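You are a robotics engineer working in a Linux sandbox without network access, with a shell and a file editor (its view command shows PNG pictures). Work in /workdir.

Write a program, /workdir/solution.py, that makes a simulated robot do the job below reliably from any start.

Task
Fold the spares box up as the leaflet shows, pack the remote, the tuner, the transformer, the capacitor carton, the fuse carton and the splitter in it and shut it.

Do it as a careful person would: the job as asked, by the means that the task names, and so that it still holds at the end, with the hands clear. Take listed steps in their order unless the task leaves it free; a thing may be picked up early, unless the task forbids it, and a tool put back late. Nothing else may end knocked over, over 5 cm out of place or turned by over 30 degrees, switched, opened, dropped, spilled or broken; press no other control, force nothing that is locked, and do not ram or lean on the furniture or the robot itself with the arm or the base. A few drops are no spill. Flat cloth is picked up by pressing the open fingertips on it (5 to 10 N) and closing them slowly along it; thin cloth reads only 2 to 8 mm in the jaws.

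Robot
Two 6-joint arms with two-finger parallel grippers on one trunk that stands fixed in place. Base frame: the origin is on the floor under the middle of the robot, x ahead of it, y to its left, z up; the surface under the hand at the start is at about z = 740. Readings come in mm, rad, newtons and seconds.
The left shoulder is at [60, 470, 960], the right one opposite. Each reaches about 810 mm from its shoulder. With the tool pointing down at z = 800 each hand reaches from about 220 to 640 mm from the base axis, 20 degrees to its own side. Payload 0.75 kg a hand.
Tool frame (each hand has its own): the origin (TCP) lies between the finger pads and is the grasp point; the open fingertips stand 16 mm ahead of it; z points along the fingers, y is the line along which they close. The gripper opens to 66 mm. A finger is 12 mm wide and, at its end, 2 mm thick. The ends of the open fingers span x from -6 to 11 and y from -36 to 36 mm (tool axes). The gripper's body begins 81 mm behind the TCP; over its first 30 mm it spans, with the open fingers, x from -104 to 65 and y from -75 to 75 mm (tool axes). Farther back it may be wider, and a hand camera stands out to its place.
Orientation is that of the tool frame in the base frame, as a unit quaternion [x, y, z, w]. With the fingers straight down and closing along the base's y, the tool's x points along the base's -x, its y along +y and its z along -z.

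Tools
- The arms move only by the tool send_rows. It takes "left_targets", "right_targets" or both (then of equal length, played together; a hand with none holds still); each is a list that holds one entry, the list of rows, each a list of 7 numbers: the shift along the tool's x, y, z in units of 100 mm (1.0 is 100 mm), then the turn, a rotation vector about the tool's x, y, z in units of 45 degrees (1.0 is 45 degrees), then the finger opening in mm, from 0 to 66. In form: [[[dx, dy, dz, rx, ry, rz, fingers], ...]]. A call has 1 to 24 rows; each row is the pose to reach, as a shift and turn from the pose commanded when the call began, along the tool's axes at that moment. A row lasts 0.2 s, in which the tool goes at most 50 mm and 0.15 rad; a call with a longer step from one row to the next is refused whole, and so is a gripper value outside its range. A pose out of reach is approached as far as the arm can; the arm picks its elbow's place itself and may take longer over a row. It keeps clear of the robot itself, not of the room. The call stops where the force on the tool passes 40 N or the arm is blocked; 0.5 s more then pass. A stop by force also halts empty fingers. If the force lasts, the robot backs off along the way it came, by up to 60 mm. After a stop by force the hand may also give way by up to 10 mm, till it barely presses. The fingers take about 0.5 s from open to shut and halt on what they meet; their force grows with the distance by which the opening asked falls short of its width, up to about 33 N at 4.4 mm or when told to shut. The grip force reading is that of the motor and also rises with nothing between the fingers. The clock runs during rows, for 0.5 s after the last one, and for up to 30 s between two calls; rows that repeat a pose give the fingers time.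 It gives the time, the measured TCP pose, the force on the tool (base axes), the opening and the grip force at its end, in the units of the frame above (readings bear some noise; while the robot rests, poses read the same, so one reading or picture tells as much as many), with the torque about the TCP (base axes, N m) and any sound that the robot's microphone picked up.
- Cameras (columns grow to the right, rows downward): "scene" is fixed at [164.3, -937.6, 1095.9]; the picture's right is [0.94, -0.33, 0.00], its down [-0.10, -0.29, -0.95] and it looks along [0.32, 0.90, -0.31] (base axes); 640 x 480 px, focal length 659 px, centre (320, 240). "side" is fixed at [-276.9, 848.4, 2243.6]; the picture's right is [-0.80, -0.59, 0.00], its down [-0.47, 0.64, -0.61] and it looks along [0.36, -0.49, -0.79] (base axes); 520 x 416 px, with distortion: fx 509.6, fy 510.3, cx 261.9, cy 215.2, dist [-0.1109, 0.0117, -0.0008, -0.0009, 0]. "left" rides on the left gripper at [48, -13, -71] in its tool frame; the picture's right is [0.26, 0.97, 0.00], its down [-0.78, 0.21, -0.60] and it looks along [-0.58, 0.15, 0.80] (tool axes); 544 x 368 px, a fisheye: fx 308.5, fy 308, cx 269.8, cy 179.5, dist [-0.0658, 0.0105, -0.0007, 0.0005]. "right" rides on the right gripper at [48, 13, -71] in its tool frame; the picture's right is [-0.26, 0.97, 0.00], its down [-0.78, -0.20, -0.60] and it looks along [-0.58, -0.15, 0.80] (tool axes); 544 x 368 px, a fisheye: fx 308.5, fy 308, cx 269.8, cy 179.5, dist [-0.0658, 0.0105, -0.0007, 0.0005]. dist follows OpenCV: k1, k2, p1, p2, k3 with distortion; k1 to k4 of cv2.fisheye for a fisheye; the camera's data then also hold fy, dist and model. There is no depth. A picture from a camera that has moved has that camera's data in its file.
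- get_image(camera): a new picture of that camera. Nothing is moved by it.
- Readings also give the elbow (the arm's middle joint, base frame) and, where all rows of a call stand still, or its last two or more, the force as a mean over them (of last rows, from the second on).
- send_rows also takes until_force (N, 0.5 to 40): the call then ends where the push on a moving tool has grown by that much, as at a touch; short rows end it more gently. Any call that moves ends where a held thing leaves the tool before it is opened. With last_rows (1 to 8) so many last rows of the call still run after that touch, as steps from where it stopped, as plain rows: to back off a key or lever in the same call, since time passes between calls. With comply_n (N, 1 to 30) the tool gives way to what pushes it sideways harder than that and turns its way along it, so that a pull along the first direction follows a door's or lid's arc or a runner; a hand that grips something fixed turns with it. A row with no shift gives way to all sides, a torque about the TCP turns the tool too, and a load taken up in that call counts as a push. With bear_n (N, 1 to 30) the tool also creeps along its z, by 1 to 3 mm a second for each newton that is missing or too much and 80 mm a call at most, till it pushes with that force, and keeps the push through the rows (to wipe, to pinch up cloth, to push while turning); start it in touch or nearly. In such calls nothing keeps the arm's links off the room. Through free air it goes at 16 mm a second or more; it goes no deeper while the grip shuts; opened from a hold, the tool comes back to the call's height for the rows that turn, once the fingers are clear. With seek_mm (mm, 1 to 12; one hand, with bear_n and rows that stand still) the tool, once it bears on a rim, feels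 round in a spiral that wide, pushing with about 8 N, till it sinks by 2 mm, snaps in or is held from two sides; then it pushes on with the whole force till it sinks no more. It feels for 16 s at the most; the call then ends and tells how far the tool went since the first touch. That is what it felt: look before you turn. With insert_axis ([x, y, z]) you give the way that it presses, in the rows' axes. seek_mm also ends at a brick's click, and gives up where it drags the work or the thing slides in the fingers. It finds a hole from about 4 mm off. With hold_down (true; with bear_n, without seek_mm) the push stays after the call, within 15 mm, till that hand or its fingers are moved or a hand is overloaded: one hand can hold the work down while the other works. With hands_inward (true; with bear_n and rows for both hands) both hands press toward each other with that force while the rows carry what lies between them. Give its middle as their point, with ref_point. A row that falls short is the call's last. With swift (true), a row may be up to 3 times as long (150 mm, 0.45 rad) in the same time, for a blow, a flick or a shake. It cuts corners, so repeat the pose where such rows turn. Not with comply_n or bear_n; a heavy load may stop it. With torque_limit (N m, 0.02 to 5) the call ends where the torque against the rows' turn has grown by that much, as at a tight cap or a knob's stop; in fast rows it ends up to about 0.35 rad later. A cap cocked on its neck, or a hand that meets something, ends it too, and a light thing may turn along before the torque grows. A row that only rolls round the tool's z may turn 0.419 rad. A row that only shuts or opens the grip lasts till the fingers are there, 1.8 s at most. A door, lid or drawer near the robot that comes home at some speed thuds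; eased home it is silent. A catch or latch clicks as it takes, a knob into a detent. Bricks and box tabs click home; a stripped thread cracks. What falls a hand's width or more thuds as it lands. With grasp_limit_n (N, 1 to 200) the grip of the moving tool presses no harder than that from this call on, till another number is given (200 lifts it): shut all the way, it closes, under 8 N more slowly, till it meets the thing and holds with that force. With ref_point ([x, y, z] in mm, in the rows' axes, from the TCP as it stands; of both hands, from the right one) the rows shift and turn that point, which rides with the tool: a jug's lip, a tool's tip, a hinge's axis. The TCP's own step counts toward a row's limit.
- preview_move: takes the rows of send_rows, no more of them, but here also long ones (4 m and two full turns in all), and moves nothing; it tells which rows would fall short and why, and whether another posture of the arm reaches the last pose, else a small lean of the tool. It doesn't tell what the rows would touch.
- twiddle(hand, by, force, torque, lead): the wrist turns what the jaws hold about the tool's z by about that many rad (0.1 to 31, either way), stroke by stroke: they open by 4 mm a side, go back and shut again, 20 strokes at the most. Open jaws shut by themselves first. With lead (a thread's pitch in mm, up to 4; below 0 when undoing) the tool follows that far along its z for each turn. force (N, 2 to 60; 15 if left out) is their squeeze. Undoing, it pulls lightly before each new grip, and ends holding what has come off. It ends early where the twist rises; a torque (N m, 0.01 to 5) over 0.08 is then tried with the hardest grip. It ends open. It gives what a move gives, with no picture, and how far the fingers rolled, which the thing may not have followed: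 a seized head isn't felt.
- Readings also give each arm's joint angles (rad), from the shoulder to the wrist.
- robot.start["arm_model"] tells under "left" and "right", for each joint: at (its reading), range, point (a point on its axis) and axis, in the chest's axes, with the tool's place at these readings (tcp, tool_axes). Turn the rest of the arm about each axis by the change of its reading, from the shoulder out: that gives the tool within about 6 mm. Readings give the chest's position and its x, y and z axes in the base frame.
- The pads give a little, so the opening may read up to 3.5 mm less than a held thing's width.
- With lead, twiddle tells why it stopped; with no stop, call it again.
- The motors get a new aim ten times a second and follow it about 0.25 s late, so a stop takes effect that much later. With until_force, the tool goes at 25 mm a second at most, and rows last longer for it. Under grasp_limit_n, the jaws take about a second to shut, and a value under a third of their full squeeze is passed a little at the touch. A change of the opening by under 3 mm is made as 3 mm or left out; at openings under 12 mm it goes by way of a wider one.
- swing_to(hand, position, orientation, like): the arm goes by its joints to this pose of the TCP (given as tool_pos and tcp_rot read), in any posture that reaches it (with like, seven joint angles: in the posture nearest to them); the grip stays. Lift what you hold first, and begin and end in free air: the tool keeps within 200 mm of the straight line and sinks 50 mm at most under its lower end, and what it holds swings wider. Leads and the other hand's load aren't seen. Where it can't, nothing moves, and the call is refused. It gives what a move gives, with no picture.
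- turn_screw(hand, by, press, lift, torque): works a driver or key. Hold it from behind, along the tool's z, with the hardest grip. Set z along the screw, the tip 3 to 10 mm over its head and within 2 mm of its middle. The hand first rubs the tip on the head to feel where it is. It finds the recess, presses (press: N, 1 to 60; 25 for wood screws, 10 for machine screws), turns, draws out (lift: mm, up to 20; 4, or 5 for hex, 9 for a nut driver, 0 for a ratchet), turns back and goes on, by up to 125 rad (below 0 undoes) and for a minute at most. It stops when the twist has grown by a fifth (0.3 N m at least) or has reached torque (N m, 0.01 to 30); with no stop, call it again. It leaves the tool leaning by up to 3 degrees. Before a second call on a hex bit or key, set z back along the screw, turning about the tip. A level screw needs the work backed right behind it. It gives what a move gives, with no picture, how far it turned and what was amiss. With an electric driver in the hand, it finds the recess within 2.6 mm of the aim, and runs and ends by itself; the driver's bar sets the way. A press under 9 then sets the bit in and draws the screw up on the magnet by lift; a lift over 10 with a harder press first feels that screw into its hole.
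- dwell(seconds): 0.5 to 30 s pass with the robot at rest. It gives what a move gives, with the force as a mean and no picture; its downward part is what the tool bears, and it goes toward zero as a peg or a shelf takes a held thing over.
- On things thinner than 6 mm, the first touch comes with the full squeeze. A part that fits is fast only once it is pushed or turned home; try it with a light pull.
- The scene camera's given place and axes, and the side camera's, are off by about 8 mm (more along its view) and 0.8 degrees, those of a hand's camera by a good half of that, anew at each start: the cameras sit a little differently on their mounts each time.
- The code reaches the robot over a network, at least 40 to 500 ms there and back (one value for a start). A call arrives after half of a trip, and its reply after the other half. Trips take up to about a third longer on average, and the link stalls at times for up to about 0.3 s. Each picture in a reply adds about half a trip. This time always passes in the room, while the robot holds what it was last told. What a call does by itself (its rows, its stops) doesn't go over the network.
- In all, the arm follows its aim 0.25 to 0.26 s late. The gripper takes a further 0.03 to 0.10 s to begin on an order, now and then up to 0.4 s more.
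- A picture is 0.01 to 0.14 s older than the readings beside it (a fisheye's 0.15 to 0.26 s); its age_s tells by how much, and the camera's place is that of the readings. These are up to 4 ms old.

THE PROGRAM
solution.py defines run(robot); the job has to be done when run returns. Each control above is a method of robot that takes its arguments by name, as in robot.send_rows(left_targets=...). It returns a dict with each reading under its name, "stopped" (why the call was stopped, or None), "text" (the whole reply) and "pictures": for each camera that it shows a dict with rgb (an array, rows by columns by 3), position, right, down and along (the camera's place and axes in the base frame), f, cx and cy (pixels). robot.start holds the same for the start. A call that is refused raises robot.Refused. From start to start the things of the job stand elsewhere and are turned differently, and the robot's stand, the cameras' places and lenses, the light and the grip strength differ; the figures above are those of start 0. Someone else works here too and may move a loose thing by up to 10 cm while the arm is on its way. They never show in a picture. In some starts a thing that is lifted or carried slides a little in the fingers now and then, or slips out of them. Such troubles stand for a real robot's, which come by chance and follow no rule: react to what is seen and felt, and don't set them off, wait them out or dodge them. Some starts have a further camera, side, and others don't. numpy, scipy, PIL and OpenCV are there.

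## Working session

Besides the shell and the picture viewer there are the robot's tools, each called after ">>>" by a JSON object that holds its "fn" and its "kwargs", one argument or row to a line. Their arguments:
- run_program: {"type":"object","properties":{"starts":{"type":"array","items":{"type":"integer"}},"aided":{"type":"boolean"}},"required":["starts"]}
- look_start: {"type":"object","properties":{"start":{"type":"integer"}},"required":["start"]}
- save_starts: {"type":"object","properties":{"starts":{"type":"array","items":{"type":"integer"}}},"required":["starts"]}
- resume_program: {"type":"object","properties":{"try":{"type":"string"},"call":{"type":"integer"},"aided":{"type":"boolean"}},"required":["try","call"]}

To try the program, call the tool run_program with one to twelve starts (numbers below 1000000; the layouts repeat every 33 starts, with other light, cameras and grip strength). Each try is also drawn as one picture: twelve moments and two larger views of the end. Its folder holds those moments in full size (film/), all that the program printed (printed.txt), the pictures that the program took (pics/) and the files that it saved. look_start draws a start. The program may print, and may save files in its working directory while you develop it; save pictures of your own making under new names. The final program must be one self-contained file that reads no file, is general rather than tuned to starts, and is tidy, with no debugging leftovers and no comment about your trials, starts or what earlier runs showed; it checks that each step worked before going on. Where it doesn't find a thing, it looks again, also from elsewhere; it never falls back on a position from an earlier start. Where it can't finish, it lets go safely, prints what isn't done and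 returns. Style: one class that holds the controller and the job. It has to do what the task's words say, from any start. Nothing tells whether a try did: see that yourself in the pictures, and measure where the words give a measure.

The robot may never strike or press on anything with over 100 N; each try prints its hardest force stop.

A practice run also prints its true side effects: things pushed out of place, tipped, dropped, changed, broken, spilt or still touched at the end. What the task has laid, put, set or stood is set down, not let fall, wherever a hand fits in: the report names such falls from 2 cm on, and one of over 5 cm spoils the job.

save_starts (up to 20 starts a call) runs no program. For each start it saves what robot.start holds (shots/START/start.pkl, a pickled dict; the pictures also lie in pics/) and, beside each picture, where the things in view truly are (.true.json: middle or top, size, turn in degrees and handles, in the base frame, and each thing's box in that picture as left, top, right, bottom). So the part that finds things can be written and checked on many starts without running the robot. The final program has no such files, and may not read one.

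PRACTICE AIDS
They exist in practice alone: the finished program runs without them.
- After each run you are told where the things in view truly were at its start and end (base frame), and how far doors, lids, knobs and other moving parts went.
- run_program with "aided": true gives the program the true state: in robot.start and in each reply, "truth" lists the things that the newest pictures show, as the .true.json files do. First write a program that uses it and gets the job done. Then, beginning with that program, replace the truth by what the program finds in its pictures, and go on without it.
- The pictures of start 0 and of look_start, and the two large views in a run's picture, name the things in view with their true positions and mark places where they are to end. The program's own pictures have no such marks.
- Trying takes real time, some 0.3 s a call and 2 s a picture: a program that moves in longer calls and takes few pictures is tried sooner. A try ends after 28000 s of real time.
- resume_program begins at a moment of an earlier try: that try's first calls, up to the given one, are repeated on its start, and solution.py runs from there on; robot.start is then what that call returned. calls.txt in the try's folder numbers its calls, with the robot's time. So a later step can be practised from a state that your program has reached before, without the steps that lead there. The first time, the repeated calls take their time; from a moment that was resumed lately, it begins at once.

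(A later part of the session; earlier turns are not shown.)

```bash
cd /workdir && cat src/a_head.py src/b_motion.py
```

```text
"""Folds the spares box from its flat blank, packs the six spares in it and shuts it.

Lengths are in mm, forces in N, joint angles in rad and all other angles in degrees. The box frame has its origin on
the mat under the middle of the base, X across the box (away from the robot) and Y toward the lid.
"""
from collections import namedtuple
from contextlib import suppress

import cv2
import numpy as np
from scipy.spatial.transform import Rotation

X, Y, Z = np.eye(3)
TABLE = 740.0
SIDE = {'left': 1, 'right': -1}
OTHER = {'left': 'right', 'right': 'left'}


class Trouble(Exception):
    """A move was stopped or cannot be made, or a step did not work."""


# ---------------------------------------------------------------- vectors and turns

def sin(angle):
    return np.sin(np.radians(angle))


def cos(angle):
    return np.cos(np.radians(angle))


def unit(v):
    return v / (np.linalg.norm(v, axis=-1, keepdims=True) + 1e-12)


def turned(rotvec):
    return cv2.Rodrigues(np.asarray(rotvec, float))[0]


def rot(axis, angle):
    return turned(axis * np.radians(angle))


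def rotvec(matrix):
    return Rotation.from_matrix(matrix).as_rotvec()


def axes(z, y):
    """Tool axes with the fingers along z, closing along y."""
    z = unit(z)
    y = unit(y - z * (y @ z))
    return np.c_[np.cross(y, z), y, z]


def down(hand, heading=0, inward=0, ahead=0):
    """Tool axes with the fingers down. The camera looks ahead at heading 0 and toward the other arm at 90; the
    fingers lean toward the other arm by inward and away from the robot by ahead."""
    return rot(Y, -ahead) @ rot(X, -SIDE[hand] * inward) @ rot(Z, -SIDE[hand] * heading) @ rot(Y, 180)


# ---------------------------------------------------------------- arms

UPPER_ARM, FOREARM, HAND, CRANK = np.hypot(300, 60), 300.0, 199.6, np.arctan2(60, 300)
JOINT_LOW = np.array([-3.05, -1.81, 0.25, -3.05, -1.83, -3.05])
JOINT_HIGH = np.array([3.05, 1.22, 3.1, 3.05, 2.19, 3.05])
STIFFNESS = np.array([92, 300, 190, 55, 100, 15]) * 1e3
GIVE = np.array([2.2, 2.2, 0.67])  # of a hand over the bench, in mm for each newton
# Expected errors of an arm: joint zeros, shift and tilt of its foot, shift and tilt of its camera.
ARM_SPREAD = np.repeat([0.02, 0.01, 0.01, 0.05, 0.05, 0.05, 6, 0.006, 3, 0.005], [1] * 6 + [3] * 4)
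TIP, TIP_OUTER, TIP_INNER = (4.4, 0, 16), (9.3, 0, 16), (-0.5, 0, 16)
FINGER = np.array([(x, y, 16 - u) for u in range(61) for x in (-0.5 - 0.21 * u, 9.3 + 0.35 * u)
                   for y in (33 + 0.09 * u, 35.1 + 0.42 * u)])

# A waypoint: the tool point `at` is at p with axes R and the given opening, and pushes with `push`.
Way = namedtuple('Way', 'p R grip push at', defaults=(66, np.zeros(3), np.zeros(3)))


def way(p, R, grip, push=(0, 0, 0), at=TIP):
    return Way(np.array(p, float), R, grip, np.array(push, float), np.array(at, float))


def raised(waypoint, height):
    return waypoint._replace(p=waypoint.p + height * Z, push=np.zeros(3))


def pin(hand, x, y, force, inward=30, ahead=0):
    """The shut fingertips pressing on flat card."""
    return way((x, y, CARD), down(hand, 90, inward, ahead), 0, -force * Z, TIP_OUTER)


def jaw(R, sx, x=TIP_OUTER[0]):
    """The inside of the open fingertip that stands toward sx along X."""
    return np.array([x, 33 * np.sign(R[0, 1] * sx), 16])


def shoulder(hand):
    return np.array([60, 470 * SIDE[hand], 960.0])


def forward(hand, q):
    """Place and axes of the tool, and a point on and the direction of each joint's axis."""
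    s = -SIDE[hand]
    swing = turned(Z * s * q[0])
    fore = swing @ turned(Y * (q[1] + q[2]))
    twist = fore @ turned(Z * s * q[3])
    R = twist @ turned(Y * q[4]) @ turned(Z * s * q[5])
    elbow = shoulder(hand) + swing @ turned(Y * (q[1] + CRANK))[:, 2] * UPPER_ARM
    wrist = elbow + fore[:, 2] * FOREARM
    pivots = np.array([shoulder(hand)] * 2 + [elbow] + [wrist] * 3)
    return wrist + R[:, 2] * HAND, R, pivots, np.array(
        [s * Z, swing[:, 1], swing[:, 1], s * fore[:, 2], twist[:, 1], s * R[:, 2]])


def inverse(hand, p, R):
    """Joint angles for a tool pose, or None where it is out of reach."""
    s = -SIDE[hand]
    w = p - R[:, 2] * HAND - shoulder(hand)
    bend = (w @ w - UPPER_ARM ** 2 - FOREARM ** 2) / (2 * UPPER_ARM * FOREARM)
    if abs(bend) > 1:
        return None
    swing, bend = np.arctan2(w[1], w[0]), np.arccos(bend)
    lift = np.arctan2(np.hypot(*w[:2]), w[2]) - np.arctan2(FOREARM * np.sin(bend), UPPER_ARM + FOREARM * np.cos(bend))
    M = (turned(Z * swing) @ turned(Y * (lift + bend))).T @ R
    q = np.array([s * swing, lift - CRANK, bend + CRANK, s * np.arctan2(M[1, 2], M[0, 2]),
                  np.arccos(np.clip(M[2, 2], -1, 1)), s * np.arctan2(M[2, 1], -M[2, 0])])
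    return q if (q > JOINT_LOW).all() and (q < JOINT_HIGH).all() else None


def lead(hand, q, sense, push):
    """How far the joints' aims must lead q against gravity, friction (in the sense of motion) and a push."""
    p, _, pivots, directions = forward(hand, q)
    upper, fore, tool = np.diff([*pivots[1:4], p], axis=0) @ np.cross(directions[1], Z) / 300
    load1, load2 = upper + 0.65 * fore + 0.2 * tool, fore + 0.3 * tool
    sag = np.array([0, 18.8 * load1, 5.5 * load2, 0, 8.6 * tool, 0])
    friction = np.array([4.0, 2.6 + 8.0 * abs(load1), 4.0 + 3.8 * abs(load2), 2.6, 1.2, 5.0])
    return (friction * sense - sag) / 1e3 + np.cross(directions, p - pivots) @ push / STIFFNESS


def true_pose(hand, q, errors):
    p, R = forward(hand, q + errors[:6])[:2]
    tilt = turned(errors[9:12])
    return shoulder(hand) + errors[6:9] + tilt @ (p - shoulder(hand)), tilt @ R


def project(view, points, eye, R):
    """Pixels of points in a hand's fisheye camera."""
    local = (points - eye) @ R
    radius = np.hypot(local[..., 0], local[..., 1]) + 1e-9
    t = np.arctan2(radius, local[..., 2])
    scale = t * np.polyval([*view.lens['dist'][::-1], 1], np.minimum(t * t, 2)) / radius
    return local[..., :2] * scale[..., None] * [view.lens['f'], view.lens['fy']] + [view.lens['cx'], view.lens['cy']]


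def silhouette(view, pixels):
    """The part of a picture that the box covers, given the pixels of its rim's points."""
    covered = np.zeros_like(view.kind)
    for panel in range(len(PANELS)):
        cv2.fillPoly(covered, [np.int32(pixels[RIM_PANEL == panel] * 4)], 1, shift=2)
    return covered


def pick(image, pixels, smooth=False):
    """Values of an image at pixels, 0 outside it."""
    grid = np.float32(pixels if pixels.ndim == 3 else pixels[None])
    values = cv2.remap(image, grid, None, cv2.INTER_LINEAR if smooth else cv2.INTER_NEAREST)
    return values if pixels.ndim == 3 else values[0]


def grid(xs, ys):
    """Points on the mat, x along the rows and y along the columns."""
    return np.stack(np.meshgrid(xs, ys, [TABLE], indexing='ij'), -1)[:, :, 0]


def within(points, x, y, turn, length, width):
    """Whether points lie over a rectangle."""
    return (abs(((points - [x, y, 0]) @ rot(Z, turn))[..., :2]) <= [length / 2, width / 2]).all(-1)


# A picture with the joint angles it was taken at, its redness, blueness and brightness relative to the mat's, an
# image in which card stands out against mat, how near each pixel is to a sharp edge, and what it shows.
View = namedtuple('View', 'hand q lens tint contrast sharp kind')
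UNSEEN, MAT, CARDBOARD, THING = range(4)
MAT_TINT, GREY = np.array([-0.21, -0.11, 4.8]), np.array([0.19, 0.1, 0])
CELL = 4
BENCH = grid(np.arange(100, 760, CELL), np.arange(-760, 700, CELL))

# The spares in the order of packing: size of the body, redness, blueness and brightness, and place in the box.
Spare = namedtuple('Spare', 'length width height colour place')
SPARES = {'remote': Spare(130, 42, 18, (-0.1, 0.2, -0.45), (0, 57)),
          'tuner': Spare(54, 38, 17, (0, -0.1, 0.15), (66, 1)),
          'transformer': Spare(40, 34, 30, (0.1, -0.65, -0.12), (-72, 1)),
          'capacitor carton': Spare(55, 36, 30, (-0.55, 0.55, 0), (-8, 1)),
          'fuse carton': Spare(50, 30, 22, (0.8, -0.05, 0.12), (-35, -45)),
          'splitter': Spare(52, 26, 20, (-0.62, -0.35, 0.05), (35, -45))}


# ---------------------------------------------------------------- the box

CARD = 2.6
NAME = {-1: 'near', 1: 'far'}


def ear(sx, sy):
    return f"{NAME[sx]} {'back' if sy > 0 else 'front'} ear"


def after(angle, *groups):
    """The groups of rising angles without the angles up to this one."""
    return [[a for a in group if a > angle] for group in groups if group[-1] > angle]


def mirrored(corners):
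    return corners + [(-x, y) for x, y in corners[::-1]]


def panels():
    """Each panel of the flat blank: parent, direction away from its hinge, the hinge's distance and the outline."""
    table = {
        'base': (None, Y, 0, mirrored([(116.5, -91.6), (116.5, 91.6)])),
        'front wall': ('base', -Y, 91.6, mirrored([(117.5, -91.6), (117.5, -139.7)])),
        'wall top': ('front wall', -Y, 139.7, mirrored([(114.2, -139.7), (114, -146.3)])),
        'inner wall': ('wall top', -Y, 146.3, mirrored(
            [(114, -146.3), (111.2, -191.2), (82.3, -191.2), (80.7, -194.2), (49, -194.2), (47.3, -191.2)])),
        'back wall': ('base', Y, 91.6, mirrored([(116.8, 91.6), (116.8, 139.6)])),
        'lid': ('back wall', Y, 139.6, mirrored([(112.5, 139.6), (112.5, 312.5)])),
        'flap': ('lid', Y, 312.5, mirrored([(107.7, 312.5), (96.3, 352.3)]))}
    for sx, name in NAME.items():
        for part, parent, away, hinge, corners in (
                ('side', 'base', sx * X, 116.5, [(116.5, -88.3), (164.5, -88.3), (164.5, 88.3), (116.5, 88.3)]),
                ('front ear', name + ' side', -Y, 88.3,
                 [(120, -88.3), (120, -147.2), (152.7, -147.2), (162.7, -127.3), (162.7, -88.3)]),
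                ('back ear', name + ' side', Y, 88.3,
                 [(119.5, 88.3), (119.5, 144.2), (153, 144.2), (162.7, 124.3), (162.7, 88.3)]),
                ('wing', 'lid', sx * X, 112, [(112.5, 145.7), (119, 147.3), (128.3, 152.7), (136.3, 161.7),
                                              (144.7, 175), (152.3, 190), (152.3, 290.3), (112.5, 306)])):
            table[f'{name} {part}'] = (parent, away, hinge, [(sx * x, y) for x, y in corners])
    return table


def rim_points():
    """Points round all panels of the flat blank: place, outward normal, panel, and whether clear of a corner."""
    rows = []
    for panel, (*_, corners) in enumerate(PANELS.values()):
        corners = np.c_[corners, np.full(len(corners), CARD / 2)]
        sense = np.sign(cv2.contourArea(np.float32(corners[:, :2]), True))
        for a, b in zip(corners, np.roll(corners, -1, 0)):
            for k, p in enumerate(np.linspace(a, b, int(np.linalg.norm(b - a) / 5) + 1, endpoint=False)):
                rows.append((p, sense * np.cross(unit(b - a), Z), panel, k > 0))
    return map(np.array, zip(*rows))


PANELS = panels()
RIM, RIM_NORMAL, RIM_PANEL, RIM_PLAIN = rim_points()
# The state: both arms' errors, the box's x, y and turn, and the angle of each hinge.
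ARM = {'left': slice(0, 18), 'right': slice(18, 36)}
POSE = slice(36, 39)
HINGE = {name: 39 + k for k, name in enumerate(list(PANELS)[1:])}
STATE_SIZE = 39 + len(HINGE)


def lid_frame(wall, lid):
    """The lid's hinge, its direction away from that and its inward normal, at these angles of back wall and lid."""
    return np.array([0, 91.6 + 48 * cos(wall), CARD / 2 + 48 * sin(wall)]), *rot(X, wall + lid).T[1:]


def folded_rim(state):
    """The rim's points in the base frame, with their outward normals and their panels' normals."""
    x, y, turn = state[POSE]
    frames = {'base': (rot(Z, turn), np.array([x, y, TABLE]))}
    for name, index in HINGE.items():
        parent, away, distance, _ = PANELS[name]
        R, origin = frames[parent]
        hinge, fold = away * distance + Z * CARD / 2, rot(np.cross(away, Z), state[index])
        frames[name] = R @ fold, origin + R @ (hinge - fold @ hinge)
    R, origin = (np.array(column)[RIM_PANEL] for column in zip(*frames.values()))
    return np.einsum('nij,nj->ni', R, RIM) + origin, np.einsum('nij,nj->ni', R, RIM_NORMAL), R[:, :, 2]


# Looks for the first survey: x, distance from the middle, z, and heading, inward and ahead as in down().
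SURVEY = [(330, 200, 1000, 0, 10, -10), (310, 150, 930, -30, 40, 0), (490, 470, 1010, -75, 35, 15),
          (430, 460, 1050, -15, 15, -15), (280, 500, 1010, 50, -20, -15), (490, 490, 1040, 115, -20, 0),
          (400, 210, 920, 165, -15, 20), (450, -10, 900, 105, 40, -5), (310, 130, 890, 20, -5, -5)]


class Job:
    """The controller of both arms, what they have seen, and the job."""

    def __init__(self, robot):
        self.robot = robot
        self.state = np.zeros(STATE_SIZE)
        self.state[POSE] = 390, -100, 0
        self.clicks = 0
        self.read(robot.start)
        self.aim, self.command, self.sense, self.mount, self.fingers, self.spares = {}, {}, {}, {}, {}, {}
        for hand in SIDE:
            p, R = self.reading[hand]
            lens = robot.start['pictures'][hand]
            self.mount[hand] = (R.T @ (lens['position'] - p),
                                turned(rotvec(R.T @ np.c_[lens['right'], lens['down'], lens['along']])))
            self.sense[hand] = np.zeros(6)
            self.command[hand] = p + [2, 0, 9], down(hand)
            self.aim[hand] = Way(p, R)

    # ------------------------------------------------------------ moving

    def read(self, reply):
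        self.reply = reply
        self.clicks += str(reply.get('heard')).count('click')
        self.joints = {hand: np.delete(reply[hand + '_joint angles'], 2) for hand in SIDE}
        self.reading = {hand: (np.array(reply[hand + '_tool_pos']),
                               Rotation.from_quat(reply[hand + '_tcp_rot']).as_matrix()) for hand in SIDE}

    def wait(self, seconds):
        self.read(self.robot.dwell(seconds=seconds))

    def pose(self, hand):
        return true_pose(hand, self.joints[hand], self.state[ARM[hand]])

    def tip(self, hand):
        """Where the point of the tool that was last aimed has got to."""
        p, R = self.pose(hand)
        return p + R @ self.aim[hand].at

    def opening(self, hand):
        return self.reply[hand + '_opening']

    def solve(self, hand, way):
        """Joint readings at which the hand truly is at the waypoint, or None where it is out of reach."""
        errors = self.state[ARM[hand]]
        tilt = turned(errors[9:12]).T
        p = shoulder(hand) + tilt @ (way.p - way.R @ way.at - shoulder(hand) - errors[6:9])
        q = inverse(hand, p, tilt @ way.R)
        return None if q is None else q - errors[:6]

    def joints_for(self, hand, way):
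        q = self.solve(hand, way)
        if q is None:
            raise Trouble(f'the {hand} hand cannot reach {way.p.round()}')
        return q

    def samples(self, paths, speed, turn):
        """The waypoints of both hands, cut into steps of one row: for each row, hand -> waypoint."""
        rows = [{hand: self.aim[hand] for hand in paths}]
        for i in range(max(map(len, paths.values()))):
            legs = {}
            for hand, path in paths.items():
                a, b = rows[-1][hand], path[min(i, len(path) - 1)]
                legs[hand] = a._replace(p=a.p + a.R @ np.subtract(b.at, a.at)), b, rotvec(a.R.T @ b.R)
            count = max(max(np.linalg.norm(b.p - a.p) / speed, np.degrees(np.linalg.norm(spin)) / turn)
                        for a, b, spin in legs.values())
            for u in np.linspace(0, 1, int(count) + 2)[1:]:
                rows.append({hand: b._replace(p=a.p + (b.p - a.p) * u, R=a.R @ turned(spin * u),
                                              push=a.push + (b.push - a.push) * u)
                             for hand, (a, b, spin) in legs.items()})
        return rows[1:]

    def commands(self, rows):
        """For each row, hand -> pose to command, waypoint and the joints' lead; too long steps are split."""
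        last = {hand: (self.command[hand], self.joints_for(hand, self.aim[hand])) for hand in rows[0]}
        for row in rows:
            legs = {}
            for hand, way in row.items():
                (p0, R0), q0 = last[hand]
                q = self.joints_for(hand, way)
                self.sense[hand] = np.clip(self.sense[hand] + (q - q0) / 0.001, -1, 1)
                ahead = lead(hand, q, self.sense[hand], way.push)
                p, R = forward(hand, q + ahead)[:2]
                legs[hand], last[hand] = (p0, R0, p - p0, rotvec(R0.T @ R), ahead), ((p, R), q)
            count = max(max(np.linalg.norm(leg[2]) / 48, np.linalg.norm(leg[3]) / 0.145) for leg in legs.values())
            for u in np.linspace(0, 1, int(count) + 2)[1:]:
                yield {hand: ((p0 + shift * u, R0 @ turned(spin * u)), row[hand], ahead)
                       for hand, (p0, R0, shift, spin, ahead) in legs.items()}

    def move(self, paths, speed=25, turn=6.5, hold=0, trim=False):
        """Plays hand -> waypoint(s) together at up to speed and turn per row, then stays for hold rows.
        With trim the hands end in free air, and what they are off by is made up for from then on."""
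        paths = {hand: path if isinstance(path, list) else [path] for hand, path in paths.items()}
        rows = self.samples(paths, speed, turn)
        rows = list(self.commands(rows + rows[-1:] * hold))
        for first in range(0, len(rows), 24):
            batch, targets = rows[first:first + 24], {}
            for hand in paths:
                p0, R0 = self.command[hand]
                targets[hand + '_targets'] = [[
                    np.r_[R0.T @ (p - p0) / 100, rotvec(R0.T @ R) / (np.pi / 4), way.grip].tolist()
                    for (p, R), way, _ in (row[hand] for row in batch)]]
            try:
                self.read(self.robot.send_rows(**targets))
            except self.robot.Refused as refusal:
                raise Trouble(refusal) from refusal
            for hand in paths:
                self.command[hand], self.aim[hand], ahead = batch[-1][hand]
                if self.reply['stopped'] or any(key.startswith(hand + ' hand out of reach') for key in self.reply):
                    self.command[hand] = self.reading[hand]
                    self.aim[hand] = Way(*self.pose(hand), self.aim[hand].grip)
                elif trim and first + 24 >= len(rows):
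                    self.command[hand] = forward(hand, self.joints[hand] + ahead)[:2]
            if self.reply['stopped']:
                raise Trouble(self.reply['stopped'])

    def travel(self, goals, speed=42, **options):
        """Goes through free air: the tool on a straight line, turning as it does when the joints go straight."""
        ends = {hand: [self.joints_for(hand, way) for way in (self.aim[hand], goal)] for hand, goal in goals.items()}
        shares = np.linspace(0, 1, int(max(abs(b - a).max() for a, b in ends.values()) / 0.12) + 2)[1:-1]
        paths = {}
        for hand, (a, b) in ends.items():
            errors, paths[hand] = self.state[ARM[hand]], []
            first, last = true_pose(hand, a, errors)[0], true_pose(hand, b, errors)[0]
            for u in shares:
                swung = Way(*true_pose(hand, a + (b - a) * u, errors), goals[hand].grip)
                straight = swung._replace(p=first + (last - first) * u)
                q = self.solve(hand, straight)
                paths[hand].append(straight if q is not None and q[4] > 0.25 else swung)
            paths[hand].append(goals[hand])
        self.move(paths, speed, 8, **options)

    def rest(self, *hands):
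        self.travel({hand: Way(np.array([330, 400 * SIDE[hand], 1030.0]), down(hand, 20)) for hand in hands})

    def airborne(self, hand, waypoint):
        """A waypoint in free air, leaning away from the shoulder as far as the reach needs."""
        axis = unit(np.cross(waypoint.p - shoulder(hand), Z))
        for lean in range(0, 60, 3):
            leaning = waypoint._replace(R=rot(axis, lean) @ waypoint.R, push=np.zeros(3))
            q = self.solve(hand, leaning)
            if q is not None and q[2] > 0.75 and q[1] < 1.05:
                return leaning
        return waypoint

    def lift(self, *hands):
        """Stops pushing sideways and goes straight up till the fingers are clear of the tray."""
        aims = {hand: self.aim[hand] for hand in hands}
        self.move({hand: [aim._replace(push=aim.push * Z), raised(aim, max(TABLE + 90 - aim.p[2], 10))]
                   for hand, aim in aims.items()})

    def let_go(self, *hands):
        """Opens the fingers a little where they are and takes the hands up."""
        loose = {hand: way(self.tip(hand), self.aim[hand].R, min(self.opening(hand) + 12, 66), at=self.aim[hand].at)
                 for hand in hands}
        self.move(loose, hold=2)
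        self.move({hand: self.airborne(hand, raised(w, max(TABLE + 90 - w.p[2], 40))) for hand, w in loose.items()}, 12)
```

```bash
cd /workdir && cat src/c_vision.py src/d_map.py src/e_work.py
```

```text
    # ------------------------------------------------------------ seeing the box

    def snap(self, *hands):
        """Once the arms are still, each hand's joint angles and picture."""
        self.wait(0.7)
        return [(hand, self.joints[hand], self.robot.get_image(camera=hand)['pictures'][hand]) for hand in hands]

    def view(self, hand, q, picture):
        """Sorts a picture's pixels by their colour relative to the mat's."""
        rgb = cv2.GaussianBlur(np.float32(picture['rgb']), (0, 0), 0.7)
        red, green, blue = cv2.split(np.log(cv2.GaussianBlur(rgb, (0, 0), 0.7) + 8))
        tint = np.dstack([red - green, blue - green, (red + green + blue) / 3])
        greenish = (np.linalg.norm(tint[..., :2] - MAT_TINT[:2], axis=2) < 0.12) & (rgb[..., 1] > 60)
        tint -= np.median(tint[greenish], axis=0) if greenish.sum() > 500 else MAT_TINT
        kind = np.full(tint.shape[:2], THING, np.uint8)
        kind[(np.linalg.norm(tint[..., :2], axis=2) < 0.11) & (rgb[..., 1] > 25)] = MAT
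        kind[(tint[..., 0] > 0.14) & (tint[..., 0] < 0.55) & (tint[..., 1] < -0.04) & (tint[..., 1] > -0.35)
             & (rgb[..., 0] > 45)] = CARDBOARD
        kind[self.fingers[hand]] = UNSEEN
        slope = np.minimum(np.hypot(*np.gradient(red)) / 0.06, 1) * (kind != UNSEEN)
        sharp = cv2.GaussianBlur(cv2.dilate(np.float32(slope), np.ones((3, 3))), (0, 0), 1) - 0.45
        return View(hand, q, picture, tint, rgb[..., 0] - 0.6 * rgb[..., 1], sharp * (kind != UNSEEN), kind)

    def camera(self, view, state=None):
        errors = (self.state if state is None else state)[ARM[view.hand]]
        p, R = true_pose(view.hand, view.q, errors)
        place, mount = self.mount[view.hand]
        return p + R @ (place + errors[12:15]), R @ turned(errors[15:]) @ mount

    def outline(self, view):
        """The rim's points that should stand out against the mat: index, offset to the face in sight, pixel and
        outward direction in the picture."""
        camera = self.camera(view)
        middle, outward, normal = folded_rim(self.state)
        face = np.sign(((camera[0] - middle) * normal).sum(1))[:, None] * CARD / 2
        points = middle + face * normal
        pixels = project(view, points, *camera)
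        along = unit(project(view, points + np.cross(outward, normal), *camera) - pixels)
        across = project(view, points + outward, *camera) - pixels
        across = unit(across - along * (across * along).sum(1, keepdims=True))
        covered = silhouette(view, pixels)
        inside, close, beyond = (pick(covered, pixels + step * across) > 0 for step in (-3, 2, 4))
        index = np.flatnonzero(RIM_PLAIN & (pick(view.kind, pixels) != UNSEEN) & inside & ~close & ~beyond)
        return index, face[index], pixels[index], across[index]

    def edges(self, view, reach):
        """As outline(), with the pixels moved by up to reach to where card meets mat in the picture."""
        index, face, pixels, across = self.outline(view)
        if not len(index):
            return index, face, pixels, across
        steps = np.arange(-reach - 4, reach + 4.1, 0.5)
        scan = pixels[:, None] + across[:, None] * steps[:, None]
        contrast, kind = pick(view.contrast, scan, smooth=True), pick(view.kind, scan)
        drop = (contrast[:, 7:-9] - contrast[:, 9:-7]) * (kind[:, 3:-13] == CARDBOARD) * (kind[:, 16:] == MAT)
        best = drop[:, 1:-1].argmax(1)
        a, b, c = (drop[np.arange(len(index)), best + k] for k in range(3))
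        good = (b > 4) & (np.minimum(a, c) > 0) & (b >= np.maximum(a, c))
        offset = steps[best + 9] + 0.25 * (a - c) / np.minimum(a - 2 * b + c, -1e-6)
        return index[good], face[good], (pixels + across * offset[:, None])[good], across[good]

    def misses(self, state, views, found):
        """How many pixels the rim at this state lies outside the edges found."""
        middle, _, normal = folded_rim(state)
        return np.concatenate([
            ((project(view, middle[index] + face * normal[index], *self.camera(view, state)) - pixels) * across).sum(1)
            for view, (index, face, pixels, across) in zip(views, found)])

    def fit(self, views, spread, reaches):
        """Adjusts the state, each entry within about its spread, till the box's outline lies on the pictures' edges.
        Gives the share of the outline that is found in its place."""
        prior, free = self.state.copy(), np.flatnonzero(spread)
        for reach in reaches:
            found = [self.edges(view, reach) for view in views]
            for _ in range(2):
                miss = self.misses(self.state, views, found)
                slopes = np.array([self.misses(self.state + step, views, found) - miss
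                                   for step in np.diag(spread)[free] / 1e3]) * 1e3
                weighted = slopes / (1 + (4 * miss / reach) ** 2) / (reach / 2) ** 2
                drift = (self.state - prior)[free] / spread[free]
                self.state[free] -= spread[free] * np.linalg.solve(weighted @ slopes.T + np.eye(len(free)),
                                                                   weighted @ miss + drift)
        return (abs(miss) < 1.5).sum() / (1 + sum(len(self.outline(view)[0]) for view in views))

    def search(self, views, width, turn):
        """Moves the box's model, by up to width and turn, to where it has most card inside and mat outside."""
        middle, outward, _ = (column[RIM_PLAIN][::6] for column in folded_rim(self.state))
        origin, shifts = np.r_[self.state[POSE][:2], 0], np.arange(-width, width + 1, 10)
        shifts = np.stack(np.meshgrid(shifts, shifts, [0]), -1).reshape(-1, 1, 3)
        turns = np.arange(-turn, turn + 1, 4)
        scores = np.zeros((len(turns), len(shifts)))
        for view in views:
            evidence = np.float32(view.kind == CARDBOARD) - (view.kind == MAT)
            for score, angle in zip(scores, turns):
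                for sign in (1, -1):
                    points = (middle - sign * 10 * outward - origin) @ rot(Z, angle).T + origin + shifts
                    score += sign * pick(evidence, project(view, points, *self.camera(view))).sum(1)
        i, k = np.unravel_index(scores.argmax(), scores.shape)
        self.state[POSE] += *shifts[k, 0, :2], turns[i]

    def scan(self, views, hinges, before, meant):
        """Sets hinges to the angles that a step was meant to leave, unless the pictures show it got less far."""
        rims = []
        for self.state[hinges] in (before, meant):
            rims.append(folded_rim(self.state)[0])
        moved, span = np.linalg.norm(rims[1] - rims[0], axis=1) > 8, abs(meant - before).max()
        scores = {}
        for short in np.arange(-9, span + 3, 3):
            self.state[hinges] = meant + (before - meant) * short / max(span, 1)
            rim, scores[short] = folded_rim(self.state)[0], -0.7 * abs(short)
            for view in views:
                pixels = project(view, rim, *self.camera(view))
                wrong = view.kind == np.where(silhouette(view, pixels), MAT, CARDBOARD)
                scores[short] += 40 * pick(view.sharp, pixels, smooth=True) @ moved - wrong.sum()
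        short = max(scores, key=scores.get)
        self.state[hinges] = meant + (before - meant) * (short / span if short > 15 else 0)

    def measure(self, views, expected):
        """Measures the box's place and hinges; expected gives the angles that the last step was meant to leave.
        Tells whether the box was found; if not, the state stays as it was."""
        hinges, before = [HINGE[panel] for panel in expected], self.state.copy()
        spread = np.r_[np.zeros(POSE.start), 10, 10, 4, np.full(len(HINGE), 1.5)]
        spread[hinges] = 8
        for width in (0, 130):
            if width:
                self.state[hinges] = list(expected.values())
                self.search(views, width, 28)
            for reaches in ((25, 15, 8), (15, 8, 5, 3)):
                if hinges:
                    self.scan(views, hinges, before[hinges], np.array(list(expected.values())))
                self.share = self.fit(views, spread, reaches)
            if self.share > 0.42:
                return True
            self.state[:] = before
        return False

    def look(self, expected=()):
        """As measure(), with both hands above the box; where it is not found, from farther off and from aside."""
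        for x, y, z, lean in ((-25, 210, 290, 0), (-25, 280, 320, 0), (30, 150, 320, -10)):
            self.travel({hand: self.airborne(hand, self.based(way((x, 20 + y * s, z), down(hand, 90, lean), 66)))
                         for hand, s in SIDE.items()})
            views = [self.view(*shot) for shot in self.snap(*SIDE)]
            if self.measure(views, dict(expected)):
                return views
        raise Trouble('the box is lost from sight')

    def tour(self, hand, looks):
        """Takes pictures with one hand from several places."""
        shots = []
        self.rest(hand)
        for x, y, z, *lean in looks:
            self.travel({hand: Way(np.array([x, y * SIDE[hand], z], float), down(hand, *lean))})
            shots += self.snap(hand)
        self.rest(hand)
        return shots

    def survey(self):
        """Looks at the mat from all round with each hand; what is dark in most of its pictures are its fingers."""
        views = []
        self.rest(*SIDE)
        for hand in SIDE:
            shots = self.tour(hand, SURVEY)
            dark = np.percentile([picture['rgb'].max(2) for *_, picture in shots], 70, axis=0) < 75
            self.fingers[hand] = cv2.dilate(np.uint8(dark), np.ones((9, 9))) > 0
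            views += [self.view(*shot) for shot in shots]
        return views

    def calibrate(self, views):
        """Finds the flat blank and, from its outline, the errors of both arms and their cameras.
        Tells whether it was found; if not, the state stays as it was."""
        before = self.state.copy()
        self.search(views[::len(SURVEY)], 200, 48)
        spread = np.r_[ARM_SPREAD, ARM_SPREAD, 50, 50, 15, np.zeros(len(HINGE))]
        self.share = self.fit(views, spread, (60, 40, 25, 15, 8, 5, 3, 3))
        if self.share < 0.55:
            self.state[:] = before
            return False
        for hand in SIDE:
            self.aim[hand] = Way(*true_pose(hand, inverse(hand, *self.aim[hand][:2]), self.state[ARM[hand]]))
        return True


    # ------------------------------------------------------------ seeing the bench and the spares

    def seen(self, views, points):
        """For each point, the shares of the views that show mat and a thing there, and its mean tint."""
        kinds, tint = [], 0
        for view in views:
            pixels = project(view, points, *self.camera(view))
            kinds.append(pick(view.kind, pixels))
            tint += pick(view.tint, pixels) * (kinds[-1] != UNSEEN)[..., None]
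        count = np.maximum((np.array(kinds) != UNSEEN).sum(0), 1)
        return *((np.array(kinds) == kind).sum(0) / count for kind in (MAT, THING)), tint / count[..., None]

    def chart(self, views):
        """Finds the mat's borders and the leaflet, and from them how high things may stand all over the bench."""
        mat, thing, tint = self.seen(views, BENCH)
        x, y = BENCH[..., 0], BENCH[..., 1]
        mat = cv2.morphologyEx(np.uint8(mat > 0.6), cv2.MORPH_OPEN, np.ones((7, 7))) > 0
        self.near, self.right, self.left = x[mat].min(), y[mat].min(), y[mat].max()
        self.free = (x > max(self.near, 185)) & (x < 720) & (y > self.right) & (y < self.left)
        paper = ((thing > 0.8) & (np.linalg.norm(tint[..., :2] - GREY[:2], axis=2) < 0.15) & (tint[..., 2] > 0.25)
                 & (x > 480) & (y > self.right + 40) & (y < self.left - 40))
        outlines = cv2.findContours(np.uint8(paper), cv2.RETR_EXTERNAL, cv2.CHAIN_APPROX_SIMPLE)[0]
        if not outlines:
            raise Trouble('the leaflet is nowhere to be seen')
        leaflet = cv2.fillConvexPoly(np.uint8(x * 0), cv2.convexHull(max(outlines, key=cv2.contourArea)), 1) > 0
        self.free &= cv2.dilate(np.uint8(leaflet), np.ones((5, 5))) == 0
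        self.foot = np.where(leaflet, x, np.inf).min(0)
        heights = np.max([(x - self.foot) * 1.75, 93 * (x < 188), 92 * (y < self.right - 40),
                          np.maximum(115, (x - 520) * 1.75) * (y > self.left + 50)], axis=0)
        self.obstacles = (BENCH + heights[..., None] * Z)[::2, ::2][(heights[::2, ::2] > 0) & (heights[::2, ::2] < 280)]

    def spot(self, name, views, points):
        """Where among a grid of points a spare lies, as x, y and the direction of its length, or None."""
        spare, step = SPARES[name], points[1, 0, 0] - points[0, 0, 0]
        _, low, _ = self.seen(views, points + 3 * Z)
        _, high, tint = self.seen(views, points + (spare.height - 3) * Z)
        free = self.charted(self.free, points)
        solid = cv2.morphologyEx(np.float32(np.minimum(low, high)) ** 2 * free, cv2.MORPH_CLOSE,
                                 np.ones((int(6 / step) * 2 + 1,) * 2))
        sums = cv2.GaussianBlur(np.float32(np.dstack([tint * solid[..., None], solid])), (0, 0), 11 / step) + 1e-3
        colour = sums[..., :3] / sums[..., 3:] - GREY
        colour[..., :2] /= np.linalg.norm(colour[..., :2], axis=2, keepdims=True) + 0.1
        likeness = np.minimum(2.5 * sums[..., 3], 1) - np.linalg.norm(colour - spare.colour, axis=2)
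        solid += 0.4 * (1 - free)
        seed = points.reshape(-1, 3)[likeness.argmax()]
        nearby = np.linalg.norm(points - seed, axis=2) < spare.length / 2 + 12
        offsets, fits = grid(*[np.arange(-72, 73, step)] * 2), []
        for turn in range(-90, 90, 3):
            inside = within(offsets, 0, 0, turn, spare.length, spare.width)
            around = within(offsets, 0, 0, turn, spare.length + 12, spare.width + 12) & ~inside
            score = cv2.filter2D(solid, -1, inside / inside.sum() - around / around.sum())[nearby]
            fits.append((score.max(), *points[nearby][score.argmax(), :2], turn))
        return np.array(max(fits)[1:]) if likeness.max() > 0.45 and max(fits)[0] > 0.25 else None

    @staticmethod
    def charted(chart, points):
        """The entries of a chart of the bench under points."""
        return pick(np.float32(chart), (points - BENCH[0, 0])[..., 1::-1] / CELL)

    # ------------------------------------------------------------ working on the box

    def angle(self, panel):
        return self.state[HINGE[panel]]

    def based(self, waypoint):
        """A waypoint of the box frame in the base frame."""
        x, y, turn = self.state[POSE]
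        R = rot(Z, turn)
        return waypoint._replace(p=R @ waypoint.p + [x, y, TABLE], R=R @ waypoint.R, push=R @ waypoint.push)

    def boxed(self, point):
        """A point of the base frame in the box frame."""
        x, y, turn = self.state[POSE]
        return (point - [x, y, TABLE]) @ rot(Z, turn)

    def work(self, paths, speed=25, **options):
        """As move(), in the box frame."""
        self.move({hand: list(map(self.based, path if isinstance(path, list) else [path]))
                   for hand, path in paths.items()}, speed, **options)

    def land(self, ways):
        """Comes down on waypoints from above."""
        self.travel({hand: self.based(raised(w, max(90 - w.p[2], 50))) for hand, w in ways.items()})
        self.work({hand: raised(w, 13) for hand, w in ways.items()}, trim=True)
        self.work(ways, 5)

    def pull(self, ways, goal):
        """Takes the box along to goal with the fingers that are on it; they pull the harder the more they lag."""
        ways = {hand: w._replace(p=np.r_[self.boxed(self.tip(hand))[:2], w.p[2]]) for hand, w in ways.items()}
        paths = {hand: [] for hand in ways}
        for self.state[POSE] in np.linspace(self.state[POSE], goal, 5)[1:]:
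            for hand in ways:
                paths[hand].append(self.based(ways[hand]))
        self.move(paths, 10, 2.5)
        for _ in range(4):
            lags = {hand: (self.aim[hand].p - self.tip(hand)) * [1, 1, 0] for hand in ways}
            if max(map(np.linalg.norm, lags.values())) < 4:
                break
            self.move({hand: self.aim[hand]._replace(push=self.aim[hand].push + 0.3 * lags[hand]) for hand in ways})

    def drag(self, goal):
        """Drags the box with a fingertip on each of its flat ends."""
        x, _, turn = self.state[POSE]
        tips = {}
        for hand, y in (('left', 298), ('right', -175)):
            tip = pin(hand, np.clip((400 - x + y * sin(turn)) / cos(turn), -80, 80), y, 7, 15, -6)
            tips[hand] = tip._replace(R=rot(Z, -turn) @ tip.R)
        self.land(tips)
        self.pull(tips, goal)
        self.lift(*SIDE)

    def carry(self, goal):
        """Slides the tray by its front wall."""
        grasp = way((0, -88.3, 24), down('right'), 40)
        self.land({'right': grasp})
        self.work({'right': grasp._replace(grip=0)}, hold=3)
        self.pull({'right': grasp._replace(grip=0)}, goal)
        self.work({'right': grasp}, hold=3)
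        self.lift('right')

    def settle(self, goal):
        """Brings the box to x, y and turn unless it lies there."""
        for _ in range(4):
            if (abs(self.state[POSE] - goal) < (8, 15, 5)).all():
                break
            (self.carry if self.angle('front wall') > 80 else self.drag)(goal)
            self.look()

    def bend(self, hand, holder, path, groups, force, limit, slack=2.5):
        """Follows path(angle, force) through groups of angles, with a force that grows to limit while the finger
        lags. The other hand pushes back on the box, and its drift tells how far the box has slid. Gives the force."""
        other = OTHER[hand]
        holder = self.aim[other]._replace(push=self.based(holder).push)
        offset = self.state[POSE][:2] - self.tip(other)[:2]
        for angles in groups:
            for attempt in range(4):
                ways = [self.based(path(angle, force)) for angle in angles[-1 if attempt else 0:]]
                holds = [holder._replace(push=holder.push - w.push * [1, 1, 0]) for w in ways]
                self.move({hand: ways, other: holds}, 10)
                self.state[POSE][:2] = self.tip(other)[:2] + offset
                goal = self.based(path(angles[-1], 1))
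                lag, spent = goal.push @ (goal.p - self.tip(hand)), force >= limit
                force = np.clip(force + 0.8 * lag / (goal.push ** 2 @ GIVE), 0, limit)
                self.trace(angles[-1], lag, force)  # DEV
                if lag < slack or spent:
                    break
        return force
```

```bash
cd /workdir && cat src/f_tray.py src/g_lid.py
```

```text
    # ------------------------------------------------------------ folding the tray

    def crease_first(self):
        """Gives the near side a first bend: it is held down while the blank is lifted by its far edge."""
        hinge, R = np.array([-116.5, 0, CARD / 2]), down('right', 90, 36, -5)

        def edge(angle, squeeze=8, press=0, gap=0):
            tilt = rot(Y, -angle)
            return way(hinge + tilt @ [281 + gap, -20, -CARD / 2], rot(Y, -angle / 2) @ R, 66,
                       tilt @ [-squeeze, 0, -press], jaw(R, 1))

        holder = pin('left', -129, -20, 20, 20, -12)
        self.land({'left': holder, 'right': edge(0, 0, 4, 6)})
        self.work({'right': [edge(0, 0, 4), edge(0, 8, 4)]}, 4)
        self.work({'right': [edge(angle) for angle in (0, 1, 3, *range(6, 43, 6))], 'left': holder}, 35)
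        self.wait(5)
        self.work({'right': [edge(angle, 3 + angle / 9) for angle in (36, 30, 24, 18, 12, 8, 4)],
                   'left': [holder._replace(push=-force * Z) for force in (16, 12, 8, 5, 3)]}, 35)
        self.work({'right': edge(3, 0, gap=12)}, 8)
        self.lift(*SIDE)

    def crease(self, panel, top):
        """Gives a flat panel a first bend: it is held down while the box is tilted to top by its near side."""
        _, away, distance, _ = PANELS[panel]
        hand = 'right' if away[1] > 0 else 'left'
        hinge, R = away * distance + Z * CARD / 2, down(hand, 90, 45 if away[1] else 38)
        grasp = np.array([-116.5 - 24 * cos(self.angle('near side')), 25 * SIDE[hand], 24])

        def wall(angle, grip=0):
            tilt = rot(np.cross(away, Z), -angle)
            return way(hinge + tilt @ (grasp - hinge), tilt @ R, grip)

        x, y, _ = away * (distance + 20.5) + (20 * X if away[1] else -30 * Y)
        self.land({hand: wall(0, 40), OTHER[hand]: pin(OTHER[hand], x, y, 18, 35)})
        self.work({hand: wall(0)}, hold=3)
        path = [wall(angle) for angle in np.linspace(0, top, 5)]
        self.work({hand: path}, 15)
        self.wait(4)
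        self.lift(OTHER[hand])
        self.work({hand: path[::-1]}, 15)
        self.work({hand: wall(0, 30)}, hold=2)
        self.lift(hand)

    def fold_side(self, sx):
        """Hooks a finger under a side and bends it far over, so that it springs back to upright."""
        hand, floor, y = ('right', 2, -50) if sx > 0 else ('left', 4, 50)

        def arc(angle, force=0):
            R = down(hand, 90, 35, -4.5) if sx > 0 else down(
                hand, 90, np.interp(angle, [55, 95], [10, 20]), np.interp(angle, [20, 45], [-1.5, 4.5]))
            along, inward = np.array([[sx * cos(angle), 0, sin(angle)], [-sx * sin(angle), 0, cos(angle)]])
            p = np.array([sx * 116.5, y, CARD / 2]) - inward * CARD / 2
            if angle > 100:
                push = force * unit(inward - Z * np.interp(angle, [125, 145], [0, 1]))
                return way(p + 37 * along, R, 66, push, jaw(R, sx))
            p += 48 * along
            depth = min(np.interp(angle, [60, 100], [16, 11]), p[2] - floor)
            return way(p - depth * np.array([0.17 * sx, 0, 1]), R, 66, -force * sx * X, jaw(R, sx))

        holder, first = pin(OTHER[hand], 0, -1.3 * y, 24), self.angle(NAME[sx] + ' side')
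        self.land({hand: arc(0)._replace(p=np.array([sx * (123 + 48 * cos(first)), y, floor])), OTHER[hand]: holder})
        rise = [(first, first, first + 10, first + 20, first + 28), *after(first + 30, (55, 70), (85, 95), (108, 120))]
        force = self.bend(hand, holder, arc, [*rise, (135,)], 6, 12)
        self.bend(hand, holder, arc, [(150,)] * 9, force + 3, 22, 1)
        self.work({hand: [arc(130), arc(110), arc(95), arc(95)._replace(p=np.array([sx * 135, y, 45]))],
                   OTHER[hand]: holder._replace(push=-15 * Z)}, 12)
        self.lift(*SIDE)

    def fold_ear(self, sx, sy):
        """Sweeps an ear far round into the tray, so that it springs back to square."""
        hand, top = ('left', 155) if sy > 0 else ('right', 150)
        hinge = np.array([sx * 116.5, sy * 88.3, 0])

        def arc(angle, force=0, gap=0):
            lean = np.interp(angle, [-45, 0, 90], [40, 35, 20]) if sx > 0 else 15
            R = (rot(Y, sx * np.interp(angle, [-30, 30, 130], [2 - 2 * sx, 4, -4]))
                 @ down(hand, 90 - sx * max(angle, 0) / 4) @ rot(Y, -lean))
            at = jaw(R, sx, 0)
            along, outward = np.array([[-sx * sin(angle), sy * cos(angle), 0], [sx * cos(angle), sy * sin(angle), 0]])
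            p = hinge + (44.5 - 1.5 * sy) * along + (14 + 9 * abs(sin(angle))) * Z
            finger = (FINGER * [1, np.sign(at[1]), 1] - at) @ R.T + p
            p += outward * (CARD / 2 + gap - ((finger - hinge) @ outward)[finger[:, 2] <= 40].min())
            return way(p, R, 66, -force * outward, at)

        holder, first = pin(OTHER[hand], -25 * sx, -70 * sy, 18), min(self.angle(ear(sx, sy)) - 7, 50)
        self.land({hand: arc(first, gap=8), OTHER[hand]: holder})
        sweep = [(*np.arange(first, 45, 15), max(first, 45)), (60, 75, 90, 105), (120, 135), (top,)]
        self.bend(hand, holder, arc, sweep, 1.5, 4)
        self.wait(3)
        self.work({hand: [arc(top - 20), arc(top - 45), arc(top - 70), raised(arc(top - 70, gap=4), 60)]}, 12)
        self.lift(OTHER[hand])

    def square_sides(self):
        """Pushes both sides upright."""
        def sides(x, force=0):
            R = {hand: down(hand, 90, 15, -5 * (hand == 'left')) for hand in SIDE}
            return {hand: way((-s * x, 30 * s, 30), R[hand], 66, (s * force, 0, 0), jaw(R[hand], -s))
                    for hand, s in SIDE.items()}

        self.land(sides(138))
        self.work(sides(116, 3), 6, hold=3)
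        self.work(sides(135))
        self.lift(*SIDE)

    def roll_front(self):
        """Raises the front wall, rolls its inner wall over the ears and locks that."""
        def arc(wall, roll, grip, lean, radius, force, gap=0):
            top, along, outward = (rot(X, -angle) @ -Y
                                   for angle in (wall + min(0.8 * roll, 90), wall + roll, wall + roll - 90))
            p = [0, -91.6, CARD / 2] + rot(X, -wall) @ Y * -48.1 + 6.6 * top + radius * along
            return way(p + (CARD / 2 + gap) * outward, down('right', 0, lean), grip, -force * outward,
                       (4.4, grip / 2 + 2.1 * (wall + roll < 180), 16))

        def over(roll, force):
            grip, lean = np.interp(roll, [90, 120, 135, 150], [54, 46, 38, 29]), np.interp(roll, [90, 150], [25, 2])
            return arc(90, roll, grip, lean, np.interp(roll, [40, 150], [35, 30]), force)

        def finger(y, z, lean, grip):
            return way((0, y, z), down('right', 0, lean), grip, at=(4.4, -grip / 2, 16))

        holder, rolled = pin('left', 0, 50, 24, 35), self.angle('wall top') + self.angle('inner wall')
        if rolled < 40:
            start, rise = finger(-208, 8, 35, 0), [
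                finger(-181, 6, 35, 0), *(arc(wall, 5, 0, 35, 33, 1, 4) for wall in (25, 40, 55, 70)),
                *(arc(70 + 4 * i, 5 + i, 11 * i, 35 - 2 * i, 34, 1 + 0.6 * i, 2) for i in range(1, 6))]
        else:
            start, rise = finger(-140, 28, 45, 66), [finger(-97, 33, 40, 66)]
        self.land({'left': holder, 'right': start})
        self.work({'right': rise}, 12)
        self.bend('right', holder, over, after(min(rolled, 130), (15, 30), (45, 60), (75, 90), (105, 120), (135, 150)),
                  5, 14)
        self.work({'left': holder, 'right': [finger(-96, 20, 0, 22), finger(-98, 8, 0, 24)]}, 4, hold=2)
        self.lock_front()
        self.lift(*SIDE)

    def lock_front(self):
        """Pinches the rolled front wall and rocks it, which lifts the tabs over the base and drops them into their
        slots. If they have not both clicked then, it presses on the wall's top."""
        def pinch(lean, grip=0):
            return way((0, -88.3, 11), down('right', 0, lean), grip, -3 * Z)

        self.clicks = 0
        self.work({'right': pinch(0)}, hold=3)
        for lean in (8, 11, 14, 17, 20):
            self.work({'right': pinch(lean if self.opening('right') > 11 else 5)}, turn=2.3, hold=3)
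            self.work({'right': pinch(-8)}, turn=2.3, hold=3)
            if self.clicks >= 2:
                break
        closed = self.opening('right') <= 11
        self.work({'right': pinch(0, 40)}, hold=3)
        for force in (12, 20):
            if closed and self.clicks < 2:
                self.lift('right')
                self.land({'right': way((0, -87, 50), down('right', 90), 50, -force * Z)})
                self.wait(1)

    # ------------------------------------------------------------ folding and shutting the lid

    @staticmethod
    def under_lid(angle, radius, lean, force=0, gap=0):
        """The left fingertips on the lid's outside, with back wall and lid together raised by angle."""
        hinge, along, inward = lid_frame(min(angle, 90), max(angle - 90, 0))
        p = hinge + radius * along - (CARD / 2 + gap) * inward
        return way(p, down('left', 90, lean), 0, force * inward, (0, 0, 16))

    def lid(self):
        return lid_frame(self.angle('back wall'), self.angle('lid'))

    def raise_lid(self):
        """Bends the back wall upright by the lid, and lets it spring back half way."""
        def arc(angle, radius, force=0, gap=0):
            return self.under_lid(angle, radius, np.interp(angle, [20, 60], [40, 55]), force, gap)

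        hinge, along, _ = self.lid()
        _, y, z = hinge + 212 * along
        start = way((0, y + 20, max(z - 28, 8)), down('left', 90, 40), 0)
        self.land({'left': start, 'right': pin('right', 0, -10, 20)})
        self.work({'left': [start._replace(p=start.p - 34 * Y), arc(30, 198, gap=15), arc(45, 195, gap=4), arc(60, 190),
                            arc(75, 190), arc(90, 170, 1), arc(102, 160, 2)]}, 20)
        self.wait(10)
        self.work({'left': [arc(85, 175), arc(70, 190), arc(55, 195), arc(45, 200, gap=10), arc(45, 260, gap=20)]}, 20)
        self.lift('right')

    def fold_by_grip(self, path, first, top, seconds):
        """Takes a panel at path(angle, grip, distance), bends it from first to top, and lets go of it where it
        springs back to."""
        self.travel({'left': self.based(path(first, 50, 85))})
        self.work({'left': path(first, 50, 0)}, 15, trim=True)
        self.work({'left': path(first, 0, 0)}, hold=3)
        self.work({'left': [path(angle, 0, 0) for angle in np.linspace(first, top, 9)]})
        self.wait(seconds)
        self.work({'left': [path(angle, 0, 0) for angle in np.linspace(top, 0.58 * top, 4)]})
        self.work({'left': path(0.58 * top, 26, 0)}, hold=2)
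        self.work({'left': path(0.58 * top, 26, 95)})

    def wing_axes(self, sx, angle):
        """A wing's direction away from its hinge at this angle, and the axes of a hand that grips its corner."""
        _, along, inward = self.lid()
        outward = sx * X * cos(angle) + inward * sin(angle)
        return outward, axes(-along * cos(20) - outward * sin(20), np.cross(along, sx * outward))

    def fold_wing(self, sx):
        """Bends a wing over by its corner, as far as the finger between it and the lid allows."""
        hinge, along, _ = self.lid()

        def corner(angle, grip, distance):
            outward, R = self.wing_axes(sx, angle)
            return way(hinge + (136 + distance) * along + 112 * sx * X + (27 + distance / 8) * outward, R, grip)

        self.land({'right': pin('right', 0, -10, 20)})
        self.fold_by_grip(corner, self.angle(NAME[sx] + ' wing'), 148, 5)
        self.lift('right')

    def pinch_wing(self, sx):
        """Pinches a wing that stands nearly square down on the lid, so that it springs back to a little over square."""
        hinge, along, inward = self.lid()

        def astride(tilt, grip, gap=0, distance=0):
            R = self.wing_axes(sx, -tilt)[1]
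            p = hinge + 125 * along + 86 * sx * X - (CARD / 2 + 5 * sin(tilt)) * inward
            return way(p + gap * R[:, 1] - distance * R[:, 2], R, grip, at=(4.4, grip / 2, 16))

        squeeze = [astride(*step) for step in ((30, 50), (24, 46), (17, 42), (10, 38), (4, 33), (0, 27), (0, 19))]
        self.land({'right': pin('right', 0, -10, 20)})
        self.travel({'left': self.based(astride(30, 66, 7, 105))})
        self.work({'left': astride(30, 66, 7)}, 15, trim=True)
        self.work({'left': [astride(30, 58, 3), *squeeze, astride(0, 11)]}, 4, turn=3, hold=3)
        self.wait(7)
        self.peek()  # DEV
        self.work({'left': [*squeeze[:1:-1], astride(24, 50), astride(26, 58, 3), astride(26, 66, 7)]}, 4, turn=4)
        self.work({'left': astride(26, 66, 7, 105)})
        self.lift('right')

    def fold_flap(self):
        hinge, along, inward = self.lid()

        def edge(angle, grip, distance):
            outward = along * cos(angle) + inward * sin(angle)
            p = hinge + 172.9 * along + (14 + 0.7 * distance) * outward - 30 * X
            return way(p, axes(-outward, np.cross(outward, X)), grip)

        self.fold_by_grip(edge, self.angle('flap'), 105, 4)

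    def shut(self):
        """Lowers the lid, squeezes its flap in behind the front wall and presses it home."""
        def push(angle, force=0, gap=0):
            radius = np.interp(angle, [40, 80, 150, 157], [160, 152, 135, 90])
            return self.under_lid(angle, radius, np.interp(angle, [100, 150], [58, 52]), force, gap)

        def corner(slope, flap, force=0, gap=0):
            """The right fingers astride the flap's hinge, with the lid at slope and the flap bent by flap."""
            hinge, along, inward = lid_frame(90, 90 - slope)
            hinge += 172.9 * along
            on_lid = hinge - np.interp(flap, [60, 100], [14, 24]) * along - inward * CARD / 2
            on_flap = hinge + rot(X, flap) @ (24 * along - inward * CARD / 2)
            R = axes(np.cross(on_lid - on_flap, X), on_lid - on_flap)
            return way((on_lid + on_flap) / 2 - gap * R[:, 2], R, np.linalg.norm(on_lid - on_flap),
                       1.4 * inward * (force > 0) - force * along)

        def back(y=93, z=38, force=0):
            return way((0, y, z), down('left', 90, 35), 0, -force * Y, TIP_INNER)

        def top(grip, y=-55.1, z=75.2, force=2):
            return way((0, y, z), down('right'), grip, -force * Z, (4.4, grip / 2, 16))

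        first, flap = self.angle('back wall') + self.angle('lid'), np.clip(self.angle('flap'), 58, 76)
        behind = push(first, gap=25 + 0.8 * max(min(first, 90) - self.angle('back wall'), 0))
        self.travel({'left': self.based(behind._replace(p=behind.p + rot(X, min(first, 90)) @ Y * 100))})
        self.work({'left': [behind, push(first + 10)]}, 12, trim=True)
        self.work({'left': [push(angle, 1.5 * (angle > 90)) for angle in np.linspace(first + 10, 150, 8)]
                   + [push(157, 3)]}, 8)
        self.peek()  # DEV
        if self.tip('left')[2] > self.aim['left'].p[2] + 14:
            self.work({'left': [push(angle, gap=15) for angle in (150, 130, 110, 90)] + [push(75, gap=40)]}, 15)
            raise Trouble('the wings do not go into the tray')
        self.travel({'right': self.based(corner(19, flap, gap=40))})
        self.work({'right': corner(19, flap, gap=12)}, 6, trim=True)
        self.work({'right': corner(19, flap + 4, 1)}, 5)
        self.work({'left': [push(157, gap=25), back(70, 110), back(120, 70), back(110)]}, 20)
        self.work({'left': back(force=1)}, 5, trim=True)
        for slope, flap, force in ((19, 80, 4), (18.5, 95, 6), (18, 110, 8), (14, 110, 8), (10, 105, 7)):
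            self.work({'right': corner(slope, flap, force), 'left': back(force=force)}, 4, hold=2)
            self.peek()  # DEV
        grips = np.linspace(self.aim['right'].grip, 66, 5)
        self.work({'right': top(grips[0]), 'left': back(force=3)}, 4, turn=3.5)
        self.peek()  # DEV
        self.work({'right': [*map(top, grips[1:]), top(66, -60, 50.6, 8)]}, 3, hold=3)
        self.peek()  # DEV
        self.work({'right': top(66, -60, 62, 0), 'left': back(110)}, 3)
        self.lift(*SIDE)
```

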